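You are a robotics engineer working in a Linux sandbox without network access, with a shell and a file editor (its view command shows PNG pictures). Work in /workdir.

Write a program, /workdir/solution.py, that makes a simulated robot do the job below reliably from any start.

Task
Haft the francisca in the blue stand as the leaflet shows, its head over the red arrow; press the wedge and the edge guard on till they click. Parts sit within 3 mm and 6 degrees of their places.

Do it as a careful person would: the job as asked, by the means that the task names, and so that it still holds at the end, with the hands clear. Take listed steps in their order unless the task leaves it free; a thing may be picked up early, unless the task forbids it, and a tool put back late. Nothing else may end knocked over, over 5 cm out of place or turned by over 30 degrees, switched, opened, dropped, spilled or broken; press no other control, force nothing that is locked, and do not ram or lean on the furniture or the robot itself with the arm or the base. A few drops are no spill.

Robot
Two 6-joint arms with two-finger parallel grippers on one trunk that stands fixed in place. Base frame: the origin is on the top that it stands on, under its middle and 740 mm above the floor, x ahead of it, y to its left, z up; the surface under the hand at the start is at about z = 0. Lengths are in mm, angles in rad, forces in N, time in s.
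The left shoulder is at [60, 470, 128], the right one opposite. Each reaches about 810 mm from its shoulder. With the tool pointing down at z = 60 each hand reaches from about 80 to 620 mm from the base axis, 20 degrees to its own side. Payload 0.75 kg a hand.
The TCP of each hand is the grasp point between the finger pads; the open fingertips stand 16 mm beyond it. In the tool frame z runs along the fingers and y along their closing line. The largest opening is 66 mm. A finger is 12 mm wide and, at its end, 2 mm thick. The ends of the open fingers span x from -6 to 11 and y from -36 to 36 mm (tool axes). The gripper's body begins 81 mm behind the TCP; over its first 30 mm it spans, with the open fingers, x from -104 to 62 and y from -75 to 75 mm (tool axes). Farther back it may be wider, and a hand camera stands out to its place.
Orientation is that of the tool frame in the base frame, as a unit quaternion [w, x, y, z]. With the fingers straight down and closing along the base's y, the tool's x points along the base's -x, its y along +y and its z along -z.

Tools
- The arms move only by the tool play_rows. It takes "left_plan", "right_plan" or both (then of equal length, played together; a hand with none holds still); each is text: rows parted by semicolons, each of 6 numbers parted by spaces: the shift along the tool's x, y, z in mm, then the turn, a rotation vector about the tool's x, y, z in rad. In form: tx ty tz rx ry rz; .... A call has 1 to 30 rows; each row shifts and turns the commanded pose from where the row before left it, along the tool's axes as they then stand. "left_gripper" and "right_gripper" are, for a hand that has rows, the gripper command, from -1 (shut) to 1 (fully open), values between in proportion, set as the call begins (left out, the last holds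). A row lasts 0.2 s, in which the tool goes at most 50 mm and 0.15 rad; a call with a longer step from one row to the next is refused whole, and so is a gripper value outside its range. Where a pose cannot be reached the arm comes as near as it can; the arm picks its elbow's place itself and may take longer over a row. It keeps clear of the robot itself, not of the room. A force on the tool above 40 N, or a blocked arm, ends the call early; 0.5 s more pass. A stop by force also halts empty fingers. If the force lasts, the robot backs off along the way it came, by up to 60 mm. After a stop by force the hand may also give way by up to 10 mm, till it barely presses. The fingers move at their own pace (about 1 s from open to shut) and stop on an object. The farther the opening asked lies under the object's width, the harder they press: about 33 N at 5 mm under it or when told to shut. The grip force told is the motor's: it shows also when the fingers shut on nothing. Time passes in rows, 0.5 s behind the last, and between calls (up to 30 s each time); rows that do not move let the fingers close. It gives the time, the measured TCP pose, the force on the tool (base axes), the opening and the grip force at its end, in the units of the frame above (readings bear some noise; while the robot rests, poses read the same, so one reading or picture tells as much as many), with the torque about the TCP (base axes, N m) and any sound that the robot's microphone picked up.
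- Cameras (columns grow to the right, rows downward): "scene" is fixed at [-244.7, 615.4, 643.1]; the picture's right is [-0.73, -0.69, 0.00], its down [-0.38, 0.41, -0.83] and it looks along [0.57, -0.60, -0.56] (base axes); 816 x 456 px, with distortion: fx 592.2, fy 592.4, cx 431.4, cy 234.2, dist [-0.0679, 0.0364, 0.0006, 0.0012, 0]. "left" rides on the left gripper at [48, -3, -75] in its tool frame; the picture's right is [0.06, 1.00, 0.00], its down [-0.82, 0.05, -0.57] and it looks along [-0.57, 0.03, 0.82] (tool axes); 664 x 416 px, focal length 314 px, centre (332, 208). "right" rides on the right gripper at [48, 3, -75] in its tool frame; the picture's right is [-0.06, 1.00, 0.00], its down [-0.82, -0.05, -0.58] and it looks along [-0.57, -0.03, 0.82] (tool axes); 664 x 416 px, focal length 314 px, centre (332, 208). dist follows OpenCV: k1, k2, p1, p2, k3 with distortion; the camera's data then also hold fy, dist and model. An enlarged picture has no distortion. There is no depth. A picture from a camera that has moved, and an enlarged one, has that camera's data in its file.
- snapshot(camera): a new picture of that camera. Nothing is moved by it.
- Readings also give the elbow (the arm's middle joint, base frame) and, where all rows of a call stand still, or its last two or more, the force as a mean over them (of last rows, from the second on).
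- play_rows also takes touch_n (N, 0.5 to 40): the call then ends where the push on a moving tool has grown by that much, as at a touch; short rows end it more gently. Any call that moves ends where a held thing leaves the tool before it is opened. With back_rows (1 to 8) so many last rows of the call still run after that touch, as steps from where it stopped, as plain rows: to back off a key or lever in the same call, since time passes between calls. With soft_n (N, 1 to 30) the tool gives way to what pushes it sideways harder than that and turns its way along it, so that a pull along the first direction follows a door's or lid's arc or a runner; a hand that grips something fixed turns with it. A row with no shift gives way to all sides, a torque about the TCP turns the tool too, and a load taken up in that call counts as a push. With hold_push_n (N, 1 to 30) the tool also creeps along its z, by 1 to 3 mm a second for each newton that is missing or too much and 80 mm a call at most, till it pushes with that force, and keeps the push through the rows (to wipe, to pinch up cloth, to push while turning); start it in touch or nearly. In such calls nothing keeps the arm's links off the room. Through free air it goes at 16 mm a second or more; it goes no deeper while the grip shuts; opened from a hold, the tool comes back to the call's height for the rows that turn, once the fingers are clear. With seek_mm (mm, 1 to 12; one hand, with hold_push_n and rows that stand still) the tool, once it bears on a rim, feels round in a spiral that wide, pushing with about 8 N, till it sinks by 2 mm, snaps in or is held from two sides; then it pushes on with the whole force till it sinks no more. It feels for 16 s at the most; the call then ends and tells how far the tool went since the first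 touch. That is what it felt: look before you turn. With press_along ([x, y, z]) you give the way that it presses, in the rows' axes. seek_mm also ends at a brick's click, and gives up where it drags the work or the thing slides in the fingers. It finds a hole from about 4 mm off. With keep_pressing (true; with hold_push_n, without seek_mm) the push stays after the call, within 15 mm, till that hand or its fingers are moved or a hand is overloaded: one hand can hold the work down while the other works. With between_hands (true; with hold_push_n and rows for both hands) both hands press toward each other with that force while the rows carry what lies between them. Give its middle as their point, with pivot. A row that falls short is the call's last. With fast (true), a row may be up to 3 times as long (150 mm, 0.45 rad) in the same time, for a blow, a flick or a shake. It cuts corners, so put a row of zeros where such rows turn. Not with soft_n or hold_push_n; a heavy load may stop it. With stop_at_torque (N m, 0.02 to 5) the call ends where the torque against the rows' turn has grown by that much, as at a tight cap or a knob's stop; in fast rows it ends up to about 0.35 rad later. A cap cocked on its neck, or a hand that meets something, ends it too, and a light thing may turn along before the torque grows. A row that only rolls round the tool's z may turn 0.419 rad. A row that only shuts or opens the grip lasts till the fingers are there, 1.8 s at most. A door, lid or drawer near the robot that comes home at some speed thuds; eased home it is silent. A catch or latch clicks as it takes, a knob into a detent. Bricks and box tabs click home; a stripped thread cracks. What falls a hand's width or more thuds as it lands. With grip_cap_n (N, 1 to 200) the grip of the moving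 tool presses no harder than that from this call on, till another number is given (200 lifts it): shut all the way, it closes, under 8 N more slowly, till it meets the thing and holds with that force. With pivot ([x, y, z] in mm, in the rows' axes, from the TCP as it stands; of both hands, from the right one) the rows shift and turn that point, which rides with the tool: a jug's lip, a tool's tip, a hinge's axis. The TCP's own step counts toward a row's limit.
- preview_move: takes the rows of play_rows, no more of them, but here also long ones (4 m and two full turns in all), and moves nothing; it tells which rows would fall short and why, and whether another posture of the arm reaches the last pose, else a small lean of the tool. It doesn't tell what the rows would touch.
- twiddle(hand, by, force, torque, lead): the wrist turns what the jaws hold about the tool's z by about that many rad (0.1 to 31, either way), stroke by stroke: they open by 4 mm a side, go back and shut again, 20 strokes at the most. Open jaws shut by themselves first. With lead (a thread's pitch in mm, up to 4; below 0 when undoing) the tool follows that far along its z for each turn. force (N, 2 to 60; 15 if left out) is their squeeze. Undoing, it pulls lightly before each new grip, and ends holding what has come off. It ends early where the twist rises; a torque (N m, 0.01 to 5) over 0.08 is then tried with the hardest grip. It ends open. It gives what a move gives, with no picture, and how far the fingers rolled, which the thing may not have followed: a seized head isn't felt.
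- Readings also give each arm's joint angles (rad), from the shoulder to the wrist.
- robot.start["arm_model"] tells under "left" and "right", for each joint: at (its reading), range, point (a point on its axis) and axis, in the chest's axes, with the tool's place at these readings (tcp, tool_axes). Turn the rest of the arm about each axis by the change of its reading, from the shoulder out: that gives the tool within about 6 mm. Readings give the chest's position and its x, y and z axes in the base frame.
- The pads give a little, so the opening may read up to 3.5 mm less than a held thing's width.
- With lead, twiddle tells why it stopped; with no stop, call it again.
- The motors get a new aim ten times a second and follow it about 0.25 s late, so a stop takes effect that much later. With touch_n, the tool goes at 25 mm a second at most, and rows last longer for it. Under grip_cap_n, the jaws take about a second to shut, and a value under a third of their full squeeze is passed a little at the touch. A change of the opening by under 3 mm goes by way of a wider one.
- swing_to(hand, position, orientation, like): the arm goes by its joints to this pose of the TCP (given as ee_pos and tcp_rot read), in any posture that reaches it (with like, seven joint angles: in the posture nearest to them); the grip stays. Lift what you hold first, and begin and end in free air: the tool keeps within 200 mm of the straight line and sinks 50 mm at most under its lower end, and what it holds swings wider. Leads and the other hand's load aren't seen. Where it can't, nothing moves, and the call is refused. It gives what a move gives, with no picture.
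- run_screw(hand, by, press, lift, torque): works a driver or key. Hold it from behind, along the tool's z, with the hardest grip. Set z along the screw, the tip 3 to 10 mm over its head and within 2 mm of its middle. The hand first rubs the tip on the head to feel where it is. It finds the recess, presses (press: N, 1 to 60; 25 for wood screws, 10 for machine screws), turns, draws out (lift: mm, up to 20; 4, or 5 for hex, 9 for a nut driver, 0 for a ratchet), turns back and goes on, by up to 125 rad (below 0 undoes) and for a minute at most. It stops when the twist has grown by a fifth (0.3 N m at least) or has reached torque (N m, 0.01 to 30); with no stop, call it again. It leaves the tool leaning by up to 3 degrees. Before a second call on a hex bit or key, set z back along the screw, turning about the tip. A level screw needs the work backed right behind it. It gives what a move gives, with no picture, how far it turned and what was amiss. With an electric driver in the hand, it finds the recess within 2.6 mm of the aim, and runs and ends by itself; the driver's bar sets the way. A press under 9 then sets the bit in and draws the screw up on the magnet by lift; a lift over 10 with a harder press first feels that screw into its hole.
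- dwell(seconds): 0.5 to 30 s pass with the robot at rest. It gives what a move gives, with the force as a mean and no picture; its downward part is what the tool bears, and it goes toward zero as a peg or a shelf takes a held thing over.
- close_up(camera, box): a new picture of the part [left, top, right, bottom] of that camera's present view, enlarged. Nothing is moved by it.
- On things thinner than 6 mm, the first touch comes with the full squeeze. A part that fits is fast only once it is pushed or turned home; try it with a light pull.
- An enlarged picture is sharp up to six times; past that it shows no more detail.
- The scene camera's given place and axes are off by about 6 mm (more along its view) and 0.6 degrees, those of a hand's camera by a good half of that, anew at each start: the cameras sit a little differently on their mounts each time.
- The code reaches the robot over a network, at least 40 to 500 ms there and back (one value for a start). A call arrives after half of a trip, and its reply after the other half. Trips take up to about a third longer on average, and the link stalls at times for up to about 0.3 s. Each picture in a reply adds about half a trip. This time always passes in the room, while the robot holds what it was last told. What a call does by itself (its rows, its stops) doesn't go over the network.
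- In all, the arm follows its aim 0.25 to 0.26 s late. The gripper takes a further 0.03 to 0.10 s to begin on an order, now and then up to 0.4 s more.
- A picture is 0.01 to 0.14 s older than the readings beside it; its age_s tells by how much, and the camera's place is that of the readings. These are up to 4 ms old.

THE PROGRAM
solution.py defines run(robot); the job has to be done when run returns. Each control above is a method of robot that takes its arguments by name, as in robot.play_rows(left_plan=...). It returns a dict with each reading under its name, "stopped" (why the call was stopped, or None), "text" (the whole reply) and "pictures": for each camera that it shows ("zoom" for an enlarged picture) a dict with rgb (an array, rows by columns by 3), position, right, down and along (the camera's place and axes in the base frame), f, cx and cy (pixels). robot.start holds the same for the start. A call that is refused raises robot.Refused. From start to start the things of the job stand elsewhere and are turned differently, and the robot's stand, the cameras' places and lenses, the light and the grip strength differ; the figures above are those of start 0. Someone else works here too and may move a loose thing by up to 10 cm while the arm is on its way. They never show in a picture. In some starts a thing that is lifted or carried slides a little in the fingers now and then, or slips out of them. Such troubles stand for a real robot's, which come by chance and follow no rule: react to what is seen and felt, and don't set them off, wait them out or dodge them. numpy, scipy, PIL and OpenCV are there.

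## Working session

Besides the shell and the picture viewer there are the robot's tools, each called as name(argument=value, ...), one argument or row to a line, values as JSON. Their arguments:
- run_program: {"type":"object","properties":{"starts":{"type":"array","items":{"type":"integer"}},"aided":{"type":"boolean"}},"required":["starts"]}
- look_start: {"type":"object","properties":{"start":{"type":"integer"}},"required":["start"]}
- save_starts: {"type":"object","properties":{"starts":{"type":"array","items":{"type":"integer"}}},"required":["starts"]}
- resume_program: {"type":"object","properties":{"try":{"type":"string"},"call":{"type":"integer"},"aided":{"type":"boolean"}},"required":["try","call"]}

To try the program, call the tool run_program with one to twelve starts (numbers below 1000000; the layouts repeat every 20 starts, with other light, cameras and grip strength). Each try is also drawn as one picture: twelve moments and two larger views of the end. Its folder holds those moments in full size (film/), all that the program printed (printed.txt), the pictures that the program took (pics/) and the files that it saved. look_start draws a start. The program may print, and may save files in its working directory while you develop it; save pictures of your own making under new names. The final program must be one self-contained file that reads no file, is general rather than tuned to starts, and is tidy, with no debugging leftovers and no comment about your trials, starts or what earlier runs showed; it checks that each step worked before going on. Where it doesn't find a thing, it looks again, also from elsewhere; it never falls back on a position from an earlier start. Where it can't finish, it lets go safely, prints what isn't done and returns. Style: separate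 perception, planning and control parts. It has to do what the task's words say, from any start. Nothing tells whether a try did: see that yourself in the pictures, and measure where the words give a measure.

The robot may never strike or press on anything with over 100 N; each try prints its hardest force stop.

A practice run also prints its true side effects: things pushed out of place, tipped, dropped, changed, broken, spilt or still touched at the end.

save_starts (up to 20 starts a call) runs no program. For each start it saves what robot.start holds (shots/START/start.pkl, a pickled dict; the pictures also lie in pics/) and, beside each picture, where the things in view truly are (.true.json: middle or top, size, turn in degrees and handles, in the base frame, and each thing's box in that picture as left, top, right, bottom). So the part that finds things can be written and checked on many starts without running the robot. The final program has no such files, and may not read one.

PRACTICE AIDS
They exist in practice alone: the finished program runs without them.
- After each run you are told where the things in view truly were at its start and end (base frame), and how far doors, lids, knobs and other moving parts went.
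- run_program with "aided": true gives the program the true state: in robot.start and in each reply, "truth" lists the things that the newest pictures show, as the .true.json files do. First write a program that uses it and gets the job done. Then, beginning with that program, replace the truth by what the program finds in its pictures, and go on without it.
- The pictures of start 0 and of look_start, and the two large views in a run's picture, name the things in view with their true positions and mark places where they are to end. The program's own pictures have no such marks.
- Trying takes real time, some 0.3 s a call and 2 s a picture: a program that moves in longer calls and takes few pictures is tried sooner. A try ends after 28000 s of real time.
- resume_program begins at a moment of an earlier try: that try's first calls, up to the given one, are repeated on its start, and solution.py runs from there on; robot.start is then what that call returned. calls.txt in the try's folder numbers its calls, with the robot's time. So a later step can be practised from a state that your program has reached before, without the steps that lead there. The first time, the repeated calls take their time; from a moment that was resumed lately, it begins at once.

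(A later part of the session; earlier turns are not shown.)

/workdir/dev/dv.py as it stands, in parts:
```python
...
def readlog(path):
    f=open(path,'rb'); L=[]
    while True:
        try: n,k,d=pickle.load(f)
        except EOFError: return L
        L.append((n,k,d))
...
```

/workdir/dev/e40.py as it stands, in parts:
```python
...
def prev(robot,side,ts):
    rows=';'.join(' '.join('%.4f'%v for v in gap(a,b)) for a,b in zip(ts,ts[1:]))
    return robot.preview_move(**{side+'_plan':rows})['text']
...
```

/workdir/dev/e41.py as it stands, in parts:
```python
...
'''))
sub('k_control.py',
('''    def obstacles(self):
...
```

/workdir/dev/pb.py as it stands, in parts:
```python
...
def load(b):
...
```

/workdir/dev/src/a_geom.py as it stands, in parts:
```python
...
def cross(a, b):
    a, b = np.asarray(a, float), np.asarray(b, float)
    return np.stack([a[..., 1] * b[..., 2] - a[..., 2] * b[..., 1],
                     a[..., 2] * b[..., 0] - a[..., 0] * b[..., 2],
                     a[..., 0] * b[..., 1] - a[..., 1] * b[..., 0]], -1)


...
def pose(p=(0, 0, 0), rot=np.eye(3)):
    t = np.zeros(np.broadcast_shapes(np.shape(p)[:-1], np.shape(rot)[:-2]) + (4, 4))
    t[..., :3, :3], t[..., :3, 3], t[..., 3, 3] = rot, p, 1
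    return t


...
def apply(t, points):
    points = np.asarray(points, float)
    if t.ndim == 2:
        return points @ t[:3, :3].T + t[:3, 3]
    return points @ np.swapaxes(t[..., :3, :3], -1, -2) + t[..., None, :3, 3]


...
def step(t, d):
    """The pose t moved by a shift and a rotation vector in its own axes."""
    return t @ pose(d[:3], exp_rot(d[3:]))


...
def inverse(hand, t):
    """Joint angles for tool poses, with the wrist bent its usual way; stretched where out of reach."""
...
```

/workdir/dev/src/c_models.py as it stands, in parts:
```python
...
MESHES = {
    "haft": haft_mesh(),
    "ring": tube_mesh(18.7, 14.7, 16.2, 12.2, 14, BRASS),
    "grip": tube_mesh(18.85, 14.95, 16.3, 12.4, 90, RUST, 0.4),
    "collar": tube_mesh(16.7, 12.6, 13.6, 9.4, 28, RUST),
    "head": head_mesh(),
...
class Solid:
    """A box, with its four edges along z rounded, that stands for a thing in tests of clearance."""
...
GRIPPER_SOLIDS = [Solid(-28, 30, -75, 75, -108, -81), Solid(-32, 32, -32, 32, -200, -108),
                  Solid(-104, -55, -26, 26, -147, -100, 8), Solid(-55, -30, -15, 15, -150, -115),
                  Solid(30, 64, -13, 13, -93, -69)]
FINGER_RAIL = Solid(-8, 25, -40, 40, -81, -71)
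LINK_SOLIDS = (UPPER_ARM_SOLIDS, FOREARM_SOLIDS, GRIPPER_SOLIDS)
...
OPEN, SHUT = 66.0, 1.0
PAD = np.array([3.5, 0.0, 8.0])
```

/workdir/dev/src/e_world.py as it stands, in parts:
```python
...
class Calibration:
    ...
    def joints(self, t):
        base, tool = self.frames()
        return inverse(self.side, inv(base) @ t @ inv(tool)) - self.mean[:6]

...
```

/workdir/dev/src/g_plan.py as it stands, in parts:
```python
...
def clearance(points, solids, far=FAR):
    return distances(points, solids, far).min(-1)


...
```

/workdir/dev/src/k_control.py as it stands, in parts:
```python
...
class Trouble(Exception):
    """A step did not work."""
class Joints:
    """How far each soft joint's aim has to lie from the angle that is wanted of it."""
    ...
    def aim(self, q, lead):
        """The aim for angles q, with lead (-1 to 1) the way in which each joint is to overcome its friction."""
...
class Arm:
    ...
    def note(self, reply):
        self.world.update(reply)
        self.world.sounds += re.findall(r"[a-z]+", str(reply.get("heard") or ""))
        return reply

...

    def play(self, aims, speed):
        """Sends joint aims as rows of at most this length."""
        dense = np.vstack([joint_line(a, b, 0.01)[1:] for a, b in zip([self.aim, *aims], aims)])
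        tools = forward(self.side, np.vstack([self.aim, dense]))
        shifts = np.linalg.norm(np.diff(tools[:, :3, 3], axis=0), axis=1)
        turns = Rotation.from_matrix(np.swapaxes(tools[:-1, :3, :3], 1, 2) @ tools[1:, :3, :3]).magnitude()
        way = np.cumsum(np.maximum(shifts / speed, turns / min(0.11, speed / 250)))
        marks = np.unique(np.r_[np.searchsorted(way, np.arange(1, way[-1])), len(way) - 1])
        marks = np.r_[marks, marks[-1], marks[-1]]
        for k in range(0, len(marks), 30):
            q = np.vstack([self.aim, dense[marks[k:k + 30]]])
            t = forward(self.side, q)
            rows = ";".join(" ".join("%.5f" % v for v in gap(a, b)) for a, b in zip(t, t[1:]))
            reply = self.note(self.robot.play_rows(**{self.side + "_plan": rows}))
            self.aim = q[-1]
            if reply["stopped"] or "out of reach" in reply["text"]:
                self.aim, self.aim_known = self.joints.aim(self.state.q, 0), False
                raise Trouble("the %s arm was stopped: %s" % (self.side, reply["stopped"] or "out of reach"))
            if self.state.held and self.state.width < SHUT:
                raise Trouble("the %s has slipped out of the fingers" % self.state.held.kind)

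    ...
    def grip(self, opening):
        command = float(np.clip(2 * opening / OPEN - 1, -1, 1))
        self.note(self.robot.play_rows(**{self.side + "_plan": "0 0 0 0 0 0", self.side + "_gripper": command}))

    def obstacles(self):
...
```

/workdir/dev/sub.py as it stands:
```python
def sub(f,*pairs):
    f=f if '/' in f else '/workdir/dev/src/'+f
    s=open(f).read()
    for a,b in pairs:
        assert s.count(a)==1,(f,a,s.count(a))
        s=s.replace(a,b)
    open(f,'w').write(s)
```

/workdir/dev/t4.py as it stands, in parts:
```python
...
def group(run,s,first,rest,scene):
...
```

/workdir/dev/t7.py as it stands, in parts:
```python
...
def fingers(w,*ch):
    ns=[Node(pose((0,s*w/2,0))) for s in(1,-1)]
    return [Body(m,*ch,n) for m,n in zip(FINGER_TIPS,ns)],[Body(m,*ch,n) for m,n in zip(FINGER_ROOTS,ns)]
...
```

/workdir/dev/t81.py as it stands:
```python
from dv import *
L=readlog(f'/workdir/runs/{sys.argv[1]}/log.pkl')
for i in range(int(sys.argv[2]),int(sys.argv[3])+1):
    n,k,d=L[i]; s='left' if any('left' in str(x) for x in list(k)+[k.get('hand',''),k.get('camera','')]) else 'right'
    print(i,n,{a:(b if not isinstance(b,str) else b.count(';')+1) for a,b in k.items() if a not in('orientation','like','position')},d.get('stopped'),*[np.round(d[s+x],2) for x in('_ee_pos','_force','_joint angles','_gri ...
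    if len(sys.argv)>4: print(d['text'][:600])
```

```bash
cd /workdir/dev; cat > t128.py <<'EOF'
"""extracts joint aims and readings of all calls"""
from dv import *
import re
out=pickle.load(open('aims.pkl','rb')) if os.path.exists('aims.pkl') else {}
def told(d,h):
    w,x,y,z=d[h+'_tcp_rot']; return pose(d[h+'_ee_pos'],Rotation.from_quat([x,y,z,w]).as_matrix())
for run in sorted(glob.glob('/workdir/runs/0[5-9]*')):
    if not os.path.exists(run+'/log.pkl') or run[14:] in out: continue
    T=open(run+'/dev.txt').read()
    if 'STATE 1 ' not in T: continue
    kinds=[(int(m.group(3)),m.group(1),m.group(2)) for m in re.finditer(r'CARRY (\w+) (\w+).*call (\d+)',T)]
    cmd={h:None for h in HANDS}; R={h:[] for h in HANDS}; prev={h:None for h in HANDS}
    for n,(m,k,d) in enumerate(readlog(run+'/log.pkl')):
        if not d or 'left_ee_pos' not in d: continue
        for h in HANDS:
            q=inverse(h,told(d,h))
            if m=='swing_to' and k['hand']==h:
                w,x,y,z=k['orientation']; cmd[h]=pose(k['position'],Rotation.from_quat([x,y,z,w]).as_matrix())
            elif m=='play_rows' and k.get(h+'_plan') and cmd[h] is not None:
                path=[cmd[h]]
                for row in k[h+'_plan'].split(';'): path.append(step(path[-1],np.array(row.split(),float)))
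                cmd[h]=path[-1]
                if d['stopped'] or 'out of reach' in d['text']: cmd[h]=None
                elif len(path)>2:
                    kind=[kk for c,kk,s in kinds if c<=n and s==h][-1:]
                    R[h].append(dict(n=n,aims=inverse(h,np.array(path)),q0=prev[h],q=q,held=kind[0] if kind and d[h+'_grasp_force']>5 else None,f=d[h+'_force']))
            prev[h]=q
    out[run[14:]]=R
pickle.dump(out,open('aims.pkl','wb'))
EOF
python t128.py; cat > t129.py <<'EOF'
from dv import *
D=pickle.load(open('aims.pkl','rb'))
class S: pass
def sagof(h,q,held):
    s=S(); s.side=h; s.held=None
    if held: s.held=S(); s.held.kind=held
    return Joints(s).aim(q,0)-q
np.set_printoptions(precision=2,suppress=True,linewidth=200)
if __name__=='__main__':
  for run,R in D.items():
    for h in HANDS:
        E=np.array([r['aims'][-1]-r['q'] for r in R[h]])/DEG; M=np.array([r['q']-r['q0'] for r in R[h]])/DEG; G_=np.array([sagof(h,r['q'],r['held']) for r in R[h]])/DEG
        F=Joints.FRICTION/DEG+0.5*np.abs(G_); X=(E-G_)/F
        print(run,h[0],'ratio hi',np.percentile(X,85,axis=0),'lo',np.percentile(X,15,axis=0))
EOF
python t129.py
```

```text
052_start240 l ratio hi [0.83 1.06 1.54 1.2  0.94 1.1 ] lo [-1.45 -0.99 -0.79 -0.88 -2.3  -1.91]
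052_start240 r ratio hi [1.32 1.36 1.06 1.31 1.45 1.83] lo [-0.89 -0.91 -1.29 -0.78 -1.91 -1.26]
052_start241 l ratio hi [0.96 1.37 1.67 2.01 3.24 0.8 ] lo [-1.24 -1.03 -1.99 -0.3  -2.13 -1.33]
052_start241 r ratio hi [0.56 1.14 1.04 0.99 0.66 0.89] lo [-0.66 -1.01 -1.19 -0.94 -1.2  -1.72]
052_start242 l ratio hi [1.07 1.46 0.96 0.48 3.49 1.63] lo [-0.64 -0.66 -1.04 -0.44 -0.98 -0.13]
052_start242 r ratio hi [0.83 0.94 0.81 0.82 0.96 1.22] lo [-0.49 -0.72 -0.68 -1.08 -2.52 -0.72]
052_start243 l ratio hi [0.99 1.28 0.95 1.94 1.28 1.09] lo [-1.43 -1.14 -1.08  0.11 -1.27 -2.24]
052_start243 r ratio hi [0.59 1.23 1.39 1.94 1.43 1.19] lo [-1.28 -1.19 -1.   -0.55 -2.31 -1.9 ]
052_start244 l ratio hi [1.3  1.24 1.58 1.06 1.19 1.78] lo [-1.01 -1.09 -0.83 -0.97 -1.59 -1.  ]
052_start244 r ratio hi [1.35 1.24 1.67 1.35 1.71 1.25] lo [-0.5  -1.01 -1.08 -1.27 -1.81 -1.44]
052_start245 l ratio hi [0.49 1.11 0.92 2.12 2.3  0.75] lo [-0.77 -1.14 -1.48 -0.31 -1.89 -1.04]
052_start245 r ratio hi [0.4  0.3  1.29 1.11 2.27 0.59] lo [-0.71 -1.15 -1.22 -0.6  -1.46 -1.25]
052_start246 l ratio hi [0.94 1.28 1.6  1.61 0.9  0.87] lo [-0.77 -0.98 -0.87 -0.54 -2.56 -1.7 ]
052_start246 r ratio hi [0.63 1.33 1.65 1.1  1.83 1.47] lo [-1.36 -1.08 -0.71 -1.04 -2.   -1.99]
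052_start247 l ratio hi [1.38 1.06 1.61 0.85 2.4  1.39] lo [-0.73 -1.3  -1.01 -0.99 -1.69 -0.81]
052_start247 r ratio hi [1.46 1.44 1.02 1.38 2.79 2.26] lo [-0.4  -0.49 -1.24 -1.64 -1.57 -0.79]
052_start248 l ratio hi [1.58 1.3  1.85 1.25 0.86 2.09] lo [-0.71 -1.37 -0.47 -1.67 -2.8  -1.29]
052_start248 r ratio hi [1.31 1.36 1.33 0.58 0.8  0.92] lo [-0.65 -0.79 -1.15 -1.07 -2.26 -1.09]
052_start249 l ratio hi [1.63 0.88 1.72 2.09 2.15 1.67] lo [-0.28 -1.17 -0.71 -0.66 -1.03 -1.1 ]
052_start249 r ratio hi [0.54 1.37 1.28 1.24 1.95 1.13] lo [-1.56 -0.82 -1.25 -0.98 -1.37 -1.34]
052_start250 l ratio hi [1.21 1.1  1.66 1.33 0.66 1.76] lo [-1.19 -1.14 -0.82 -1.77 -2.15 -1.51]
052_start250 r ratio hi [1.08 1.63 1.54 0.86 0.59 1.69] lo [-1.45 -0.83 -0.9  -1.59 -2.54 -1.01]
052_start251 l ratio hi [0.9  1.46 1.39 1.31 1.79 1.05] lo [-1.23 -0.92 -1.14 -0.87 -2.04 -1.63]
052_start251 r ratio hi [ 0.66  1.29  2.36 -0.42  1.49  1.67] lo [-2.15 -1.64 -1.14 -7.88 -3.25 -1.26]
055_start241 l ratio hi [0.89 1.32 0.97 1.13 1.72 1.45] lo [-1.02 -0.89 -1.62 -1.13 -1.81 -0.96]
055_start241 r ratio hi [0.92 1.46 0.5  0.77 2.9  1.48] lo [-1.1  -0.66 -2.08 -1.5  -1.13 -1.48]
055_start242 l ratio hi [0.97 1.07 1.5  1.59 1.1  1.44] lo [-1.28 -1.01 -0.47 -0.53 -2.   -0.93]
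055_start242 r ratio hi [1.09 1.22 0.63 0.53 2.14 1.65] lo [-0.74 -0.7  -1.28 -1.84 -0.89 -1.27]
055_start245 l ratio hi [0.46 1.1  2.01 1.09 1.07 1.21] lo [-1.65 -1.29 -0.73 -0.72 -3.67 -1.43]
055_start245 r ratio hi [1.28 1.06 1.37 1.64 1.62 1.45] lo [-0.41 -1.12 -0.66 -0.76 -1.87 -1.52]
055_start252 l ratio hi [1.05 1.32 1.31 1.48 1.09 1.54] lo [-0.69 -1.   -0.74 -0.84 -1.37 -1.47]
055_start252 r ratio hi [1.38 1.15 1.13 1.   2.01 1.21] lo [-0.93 -0.91 -0.87 -1.22 -0.72 -1.11]
055_start253 l ratio hi [1.19 1.17 1.04 0.75 1.88 0.99] lo [-0.71 -1.25 -1.26 -1.04 -1.62 -1.03]
055_start253 r ratio hi [0.86 1.26 1.26 0.96 1.66 1.09] lo [-1.15 -1.05 -1.01 -1.13 -1.15 -1.17]
055_start257 l ratio hi [0.73 1.24 1.66 1.7  0.07 1.44] lo [-0.91 -1.08 -0.52 -0.43 -3.16 -0.65]
055_start257 r ratio hi [1.65 1.35 0.79 1.06 1.59 1.68] lo [-0.75 -0.73 -1.46 -0.54 -0.71 -1.04]
055_start258 l ratio hi [0.83 1.28 1.05 1.47 1.92 1.18] lo [-1.08 -0.81 -1.33 -0.48 -1.92 -1.62]
055_start258 r ratio hi [1.44 1.08 1.36 1.26 1.64 1.39] lo [-0.22 -1.02 -0.58 -1.22 -2.56 -0.85]
055_start259 l ratio hi [1.46 1.24 1.66 1.19 0.6  1.4 ] lo [-1.14 -1.29 -0.57 -1.15 -2.54 -1.24]
055_start259 r ratio hi [ 0.64  1.47  2.15  2.29 -0.07  2.12] lo [-1.75 -1.28 -0.53 -1.11 -3.66 -2.6 ]
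056_start257 l ratio hi [0.95 1.27 1.28 1.12 0.93 1.6 ] lo [-0.83 -0.9  -0.59 -0.99 -1.36 -1.24]
056_start257 r ratio hi [1.17 1.35 1.02 0.95 1.02 1.06] lo [-1.24 -0.92 -1.22 -1.2  -1.75 -1.2 ]
056_start261 l ratio hi [1.02 1.41 1.34 0.71 0.63 2.02] lo [-0.86 -0.9  -1.1  -1.4  -2.49 -0.79]
056_start261 r ratio hi [1.12 1.14 1.25 1.45 1.57 1.18] lo [-0.65 -1.04 -0.97 -0.9  -1.18 -1.18]
056_start262 l ratio hi [0.79 1.54 1.46 1.11 1.02 1.83] lo [-1.48 -0.67 -0.75 -0.99 -2.62 -0.94]
056_start262 r ratio hi [0.48 1.04 1.03 1.06 1.69 2.31] lo [-1.89 -0.96 -1.02 -1.46 -2.67 -0.69]
056_start271 l ratio hi [1.67 1.45 1.35 1.43 0.66 1.62] lo [-0.61 -0.85 -0.95 -1.13 -2.99 -1.48]
056_start271 r ratio hi [1.24 1.2  1.26 1.13 1.45 1.1 ] lo [-0.64 -1.01 -1.2  -0.97 -1.73 -1.2 ]
056_start274 l ratio hi [1.21 1.33 1.51 1.18 1.36 1.57] lo [-0.98 -0.97 -1.17 -1.03 -2.41 -1.13]
056_start274 r ratio hi [1.22 1.39 1.43 1.56 1.67 1.12] lo [-1.43 -0.94 -1.45 -0.48 -1.96 -1.53]
056_start275 l ratio hi [1.19 1.57 0.88 3.37 1.71 1.12] lo [-0.99 -0.9  -1.67 -0.98 -1.33 -2.03]
056_start275 r ratio hi [1.61 1.81 0.77 1.58 1.18 2.06] lo [-0.7  -0.29 -1.5  -2.13 -2.03 -1.02]
056_start276 l ratio hi [1.05 0.96 1.41 1.12 1.09 1.32] lo [-0.66 -1.07 -0.39 -1.14 -2.15 -1.3 ]
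056_start276 r ratio hi [1.19 1.3  1.1  1.32 1.63 1.51] lo [-1.22 -0.95 -1.02 -1.19 -1.38 -1.37]
056_start279 l ratio hi [0.92 1.27 1.65 0.79 1.04 1.55] lo [-1.59 -1.05 -0.84 -1.28 -3.02 -1.15]
056_start279 r ratio hi [1.63 1.21 1.36 1.04 1.48 1.74] lo [-1.01 -0.89 -1.21 -0.97 -1.4  -1.1 ]
057_start260 l ratio hi [1.23 1.15 1.26 0.74 1.78 1.55] lo [-0.82 -1.   -0.98 -1.45 -1.42 -0.94]
057_start260 r ratio hi [1.03 1.43 0.83 1.15 2.17 1.21] lo [-0.93 -0.76 -1.54 -0.77 -1.33 -1.73]
057_start263 l ratio hi [-0.08  1.27  2.12  2.38  1.47  0.1 ] lo [-2.77 -1.22 -0.29 -0.74 -2.37 -3.24]
057_start263 r ratio hi [0.94 1.4  1.8  0.95 1.15 1.77] lo [-1.1  -0.96 -0.87 -1.23 -2.39 -1.67]
057_start264 l ratio hi [1.17 1.05 1.41 1.23 1.9  1.77] lo [-1.45 -1.04 -1.11 -1.48 -2.3  -1.16]
057_start264 r ratio hi [1.22 1.31 1.69 0.96 1.61 1.46] lo [-1.24 -1.15 -1.27 -3.56 -2.35 -1.27]
057_start267 l ratio hi [0.77 1.26 1.64 1.32 1.48 1.26] lo [-1.38 -1.12 -1.2  -1.37 -1.88 -1.82]
057_start267 r ratio hi [0.88 1.02 1.77 0.96 1.86 1.07] lo [-1.11 -1.28 -0.68 -1.51 -1.76 -1.58]
057_start270 l ratio hi [0.95 1.3  1.43 0.91 1.22 1.39] lo [-1.39 -1.02 -0.86 -1.62 -2.34 -1.6 ]
057_start270 r ratio hi [1.25 1.4  1.21 1.06 1.71 1.36] lo [-1.26 -0.89 -1.03 -1.5  -1.8  -1.04]
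057_start275 l ratio hi [1.27 1.25 1.34 2.2  1.86 1.6 ] lo [-0.88 -1.13 -1.08 -1.18 -1.82 -1.32]
057_start275 r ratio hi [1.6  1.3  1.72 2.29 1.09 1.33] lo [-1.23 -1.03 -0.65 -0.74 -2.62 -1.41]
057_start278 l ratio hi [1.77 1.32 1.54 1.72 1.34 1.97] lo [-0.45 -1.12 -0.62 -1.38 -1.88 -1.11]
057_start278 r ratio hi [1.15 1.98 1.72 1.53 2.03 1.29] lo [-0.74 -1.11 -1.24 -0.92 -2.75 -1.2 ]
057_start299 l ratio hi [0.96 1.26 1.41 1.28 1.04 1.11] lo [-1.32 -1.06 -0.8  -0.9  -1.46 -1.15]
057_start299 r ratio hi [1.19 1.36 1.42 1.36 0.65 1.25] lo [-1.29 -1.04 -0.94 -1.25 -2.17 -1.73]
```

```bash
cd /workdir/dev; cat > t130.py <<'EOF'
from t129 import *
run,h,a,b=sys.argv[1],sys.argv[2],int(sys.argv[3]),int(sys.argv[4])
for r in D[run][h]:
    if a<=r['n']<=b:
        g=sagof(h,r['q'],r['held'])/DEG
        print(r['n'],(r['held'] or '-')[:4],'da',((r['aims'][-1]-r['aims'][0])/DEG)[:5].round(1),'dq',((r['q']-r['q0'])/DEG)[:5].round(1),'e-sag',((r['aims'][-1]-r['q'])/DEG-g)[:5],'sag',g[1:4].round(1))
EOF
python t130.py 057_start278 right 318 362; sed -n 332,333p /workdir/runs/057_start278/calls.txt | cut -c1-200
```

```text
332 667.2 s snapshot
333 667.7 s close_up
```

```bash
cd /workdir/dev; python t81.py 057_start278 299 312 | cut -c1-330; python - <<'EOF'
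from dv import *
L=readlog('/workdir/runs/057_start278/log.pkl')
for n,(m,k,d) in enumerate(L):
    if d and d.get('stopped'): print(n,m,k,d['stopped'])
    if m=='swing_to': print(n,'swing',k['hand'])
EOF
```

```text
299 snapshot {'camera': 1} None
300 play_rows {'right_plan': 4} None [ 349.  -284.7   64.9] [0.2 1.1 3.4] [0.22 0.05 0.   2.25 0.86 0.9  1.33] 34.9
301 play_rows {'right_plan': 1, 'right_gripper': -0.28933333333333344} None [ 348.4 -284.7   64.5] [0.5 0.6 2.6] [0.22 0.05 0.   2.25 0.86 0.9  1.32] 22.9
302 play_rows {'right_plan': 4} None [ 352.5 -284.3   63.3] [-0.5 -8.7 14.9] [0.22 0.06 0.   2.25 0.88 0.88 1.31] 22.9
303 play_rows {'right_plan': 3} None [ 352.8 -284.1   63.3] [ -2.6 -13.6  24. ] [0.22 0.06 0.   2.25 0.88 0.88 1.3 ] 23.6
304 play_rows {'right_plan': 3} None [ 352.8 -284.2   63.1] [ -3.5 -15.3  29.6] [0.22 0.06 0.   2.25 0.88 0.88 1.3 ] 23.6
305 play_rows {'right_plan': 1, 'right_gripper': -1.0} stopped in row 1 (right hand): the force on the tool passed its limit at 53 N (the readings are from after the stop); the commanded pose is now the measured one [ 349.1 -284.    63.7] [-3.5 -1.9  2.6] [0.22 0.05 0.   2.26 0.88 0.89 1.3 ] 21.7
306 play_rows {'right_plan': 1, 'right_gripper': 0.07430303030303032} None [ 349.4 -284.1   63.7] [-2.7 -1.6  1.4] [0.22 0.06 0.   2.26 0.88 0.89 1.3 ] 35.3
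307 play_rows {'right_plan': 9} None [ 357.7 -325.9  118.3] [ 0.9  1.  -6. ] [ 0.07 -0.08  0.    2.21  0.79  1.07  1.35] 35.3
308 play_rows {'right_plan': 22} None [ 419.7 -424.1  368.1] [-6.2 -0.8 -5.4] [ 0.13 -0.04  0.    1.15  0.    1.8   0.08] 35.3
309 play_rows {'right_plan': 1, 'right_gripper': 1.0} None [ 420.  -423.8  368.3] [-3.8 -0.9 -3.1] [ 0.13 -0.04  0.    1.15  0.    1.8   0.08] 65.7
310 snapshot {'camera': 1} None
311 play_rows {'right_plan': 12} None [ 182.7 -217.8  310.4] [4.3 5.7 5. ] [ 1.15 -0.26  0.    1.57 -0.05  1.78  1.17] 65.7
312 snapshot {'camera': 1} None
5 swing left
7 swing right
305 play_rows {'right_plan': '0 0 0 0 0 0', 'right_gripper': -1.0} stopped in row 1 (right hand): the force on the tool passed its limit at 53 N (the readings are from after the stop); the commanded pose is now the measured one
```

```bash
cd /workdir/dev; python - <<'EOF'
from sub import sub
sub('k_control.py',
('''            reply = self.note(self.robot.play_rows(**{self.side + "_plan": rows}))
            self.aim = q[-1]
            if reply["stopped"] or "out of reach" in reply["text"]:
                self.aim, self.aim_known = self.joints.aim(self.state.q, 0), False
                raise Trouble("the %s arm was stopped: %s" % (self.side, reply["stopped"] or "out of reach"))
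''','''            stop = self.send(q[-1], plan=rows)
            if stop:
                raise Trouble("the %s arm was stopped: %s" % (self.side, stop))
'''),
('''    def play(self, aims, speed):
''','''    def send(self, aim, **orders):
        """Plays rows that end at this aim of the joints. Returns why they were cut short, if they were."""
        reply = self.note(self.robot.play_rows(**{"%s_%s" % (self.side, name): order for name, order in orders.items()}))
        stop = reply["stopped"] or "out of reach" * ("out of reach" in reply["text"])
        self.aim = self.joints.aim(self.state.q, 0) if stop else aim
        self.aim_known &= not stop
        return stop

    def play(self, aims, speed):
'''),
('''        command = float(np.clip(2 * opening / OPEN - 1, -1, 1))
        self.note(self.robot.play_rows(**{self.side + "_plan": "0 0 0 0 0 0", self.side + "_gripper": command}))
''','''        """Sets the opening, anew where a stop has halted the fingers."""
        for _ in range(3):
            if not self.send(self.aim, plan="0 0 0 0 0 0", gripper=float(np.clip(2 * opening / OPEN - 1, -1, 1))):
                break
'''))
sub('c_models.py',("FINGER_RAIL = Solid(-8, 25,","FINGER_RAIL = Solid(-21, 25,"))
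EOF
cat > t131.py <<'EOF'
from dv import *
outline = np.vstack([MESHES['head'].v, np.linspace((96, 0, 69.8), (116.5, 0, 80.2), 8)])
for pitch in (34,45,55,68,80):
  print('pitch',pitch)
  for z,deep in ((28,6),(28,3),(28,0),(33,6),(33,3),(33,0)):
    row=[]
    for x in (45,48,51,54,57):
        a=np.array([-np.cos(pitch*DEG),0,-np.sin(pitch*DEG)]); xx=np.array([a[2],0,-a[0]])
        t=pose((x,0,z),np.c_[xx,cross(a,xx),a])@pose(deep*Z-PAD); c=apply(t,np.array([8.8,0,16]))
        row.append('%5.1f piv(%2.0f,%2.0f)'%(clearance(apply(inv(t),outline),[FINGER_RAIL,*GRIPPER_SOLIDS]),c[0],c[2]))
    print('  z',z,'deep',deep,*row)
EOF
python t131.py; grep -n "Traceback" -B12 -A22 /workdir/runs/057_start264/dev.txt | cut -c1-200
```

```text
pitch 34
  z 28 deep 6  -5.5 piv(30,25)  -4.4 piv(33,25)  -4.0 piv(36,25)  -4.7 piv(39,25)  -4.5 piv(42,25)
  z 28 deep 3  -4.1 piv(33,26)  -3.5 piv(36,26)  -4.2 piv(39,26)  -5.0 piv(42,26)  -2.5 piv(45,26)
  z 28 deep 0  -3.8 piv(35,28)  -3.7 piv(38,28)  -4.5 piv(41,28)  -2.0 piv(44,28)   0.5 piv(47,28)
  z 33 deep 6  -4.1 piv(30,30)  -3.7 piv(33,30)  -4.4 piv(36,30)  -4.8 piv(39,30)  -2.7 piv(42,30)
  z 33 deep 3  -3.6 piv(33,31)  -3.9 piv(36,31)  -4.7 piv(39,31)  -2.2 piv(42,31)   0.3 piv(45,31)
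  z 33 deep 0  -3.4 piv(35,33)  -4.2 piv(38,33)  -1.7 piv(41,33)   0.8 piv(44,33)   3.3 piv(47,33)
pitch 45
  z 28 deep 6  -4.9 piv(31,22)  -3.9 piv(34,22)  -4.0 piv(37,22)  -5.0 piv(40,22)  -4.0 piv(43,22)
  z 28 deep 3  -4.8 piv(33,24)  -3.8 piv(36,24)  -4.1 piv(39,24)  -4.9 piv(42,24)  -3.0 piv(45,24)
  z 28 deep 0  -4.7 piv(36,26)  -3.7 piv(39,26)  -4.2 piv(42,26)  -2.1 piv(45,26)   0.0 piv(48,26)
  z 33 deep 6  -4.7 piv(31,27)  -4.3 piv(34,27)  -3.6 piv(37,27)  -4.6 piv(40,27)  -2.4 piv(43,27)
  z 33 deep 3  -4.8 piv(33,29)  -4.2 piv(36,29)  -3.7 piv(39,29)  -1.6 piv(42,29)   0.6 piv(45,29)
  z 33 deep 0  -4.9 piv(36,31)  -2.8 piv(39,31)  -0.7 piv(42,31)   1.4 piv(45,31)   3.6 piv(48,31)
pitch 55
  z 28 deep 6  -0.8 piv(33,20)  -1.4 piv(36,20)  -2.3 piv(39,20)  -3.2 piv(42,20)  -3.9 piv(45,20)
  z 28 deep 3   0.9 piv(34,22)  -0.3 piv(37,22)  -1.4 piv(40,22)  -2.6 piv(43,22)  -0.9 piv(46,22)
  z 28 deep 0   1.5 piv(36,24)   0.1 piv(39,24)  -0.8 piv(42,24)   0.4 piv(45,24)   2.1 piv(48,24)
  z 33 deep 6   3.1 piv(33,25)   1.7 piv(36,25)   0.5 piv(39,25)  -0.4 piv(42,25)   0.2 piv(45,25)
  z 33 deep 3   4.4 piv(34,27)   3.1 piv(37,27)   2.1 piv(40,27)   1.5 piv(43,27)   3.2 piv(46,27)
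  z 33 deep 0   5.9 piv(36,29)   4.7 piv(39,29)   3.5 piv(42,29)   4.5 piv(45,29)   6.2 piv(48,29)
pitch 68
  z 28 deep 6  15.3 piv(35,17)  14.0 piv(38,17)  12.7 piv(41,17)  11.4 piv(44,17)   9.9 piv(47,17)
  z 28 deep 3  17.3 piv(36,20)  16.0 piv(39,20)  14.6 piv(42,20)  13.2 piv(45,20)  11.9 piv(48,20)
  z 28 deep 0  19.3 piv(37,23)  17.9 piv(40,23)  16.6 piv(43,23)  15.2 piv(46,23)  13.9 piv(49,23)
  z 33 deep 6  19.8 piv(35,22)  18.5 piv(38,22)  17.1 piv(41,22)  15.7 piv(44,22)  14.4 piv(47,22)
  z 33 deep 3  21.8 piv(36,25)  20.4 piv(39,25)  19.0 piv(42,25)  17.7 piv(45,25)  16.4 piv(48,25)
  z 33 deep 0  23.7 piv(37,28)  22.4 piv(40,28)  21.0 piv(43,28)  19.7 piv(46,28)  18.3 piv(49,28)
pitch 80
  z 28 deep 6  29.5 piv(37,15)  28.2 piv(40,15)  26.8 piv(43,15)  25.4 piv(46,15)  24.0 piv(49,15)
  z 28 deep 3  30.0 piv(38,18)  30.0 piv(41,18)  29.2 piv(44,18)  27.8 piv(47,18)  26.5 piv(50,18)
  z 28 deep 0  30.0 piv(38,21)  30.0 piv(41,21)  30.0 piv(44,21)  30.0 piv(47,21)  28.8 piv(50,21)
  z 33 deep 6  30.0 piv(37,20)  30.0 piv(40,20)  30.0 piv(43,20)  29.9 piv(46,20)  28.5 piv(49,20)
  z 33 deep 3  30.0 piv(38,23)  30.0 piv(41,23)  30.0 piv(44,23)  30.0 piv(47,23)  30.0 piv(50,23)
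  z 33 deep 0  30.0 piv(38,26)  30.0 piv(41,26)  30.0 piv(44,26)  30.0 piv(47,26)  30.0 piv(50,26)
120-   fit 23 ring [0.56 0.7  0.  ] E[-0.8  0.4  0.4] y3 t0/1 haft [0.57 0.59 0.44] E[-0.6 -0.2  0.7] y0 t0/0 L 0.92 arm 0.2/0.0 0.2/0.0
121-   blind None [(83, 139), (63, 143), (0, 6)]
122-  measure gate 167.5 short 182.7 off 0.5 turn 0.7 lean 4
123-  aligned 8 short 182.7 off 0.5 turn 0.7
124-  advance 155.5 True short 153.2 off 0.8 turn 0.4 [ 0.6 -5.   0.2]
125-  advance 7 True short 6.7 off 0.6 turn 4.1 [0.5 2.1 2.1]
126-  press 2 short -0.9 off 1.3 turn 4.3 [-3.1 -9.4  5.8] []
127-   fit 24 ring [0.61 0.   0.  ] E[-0.8 -0.3 -0.1] y2 t2/0 haft [0.79 0.85 0.83] E[-0.8 -0.7  0.2] y2 t0/0 L 0.92 arm 0.5/0.1 0.4/0.1
128-  inspect True short -0.2 off 0.6 turn 2.4 twists [ 0.8 -0.5]
129-STATE 7 call 182
130-CARRY grip right cost 0.3 spot None w 30 open 52 back 50 grasp [1.3 0.3 4.4] call 182 t None
131-  travel left [424. 406. 345.] err 4.9 call 183
132:Traceback (most recent call last):
133-  File "/workdir/dev/full.py", line 60, in f
134-    try: action()
135-         ~~~~~~^^
136-  File "/workdir/dev/full.py", line 10, in g
137-    r=f(self,*a,**k)
138-  File "/workdir/dev/src/m_handle.py", line 17, in run
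139-    if self.pick():
140-       ~~~~~~~~~^^
141-  File "/workdir/dev/src/m_handle.py", line 77, in pick
142-    self.examine()
143-    ~~~~~~~~~~~~^^
144-  File "/workdir/dev/src/m_handle.py", line 56, in examine
145-    self.arm.travel(*tools[:6])
146-    ~~~~~~~~~~~~~~~^^^^^^^^^^^^
147-  File "/workdir/dev/full.py", line 74, in tv
148-    if not hit: return travel(a,*goals)
149-                       ~~~~~~^^^^^^^^^^
150-  File "/workdir/dev/full.py", line 10, in g
151-    r=f(self,*a,**k)
152-  File "/workdir/dev/src/k_control.py", line 136, in travel
153-    self.follow(forward(self.side, q[1:]), 22.0 if self.state.held else 36.0)
154-    ~~~~~~~~~~~^^^^^^^^^^^^^^^^^^^^^^^^^^^^^^^^^^^^^^^^^^^^^^^^^^^^^^^^^^^^^^
```

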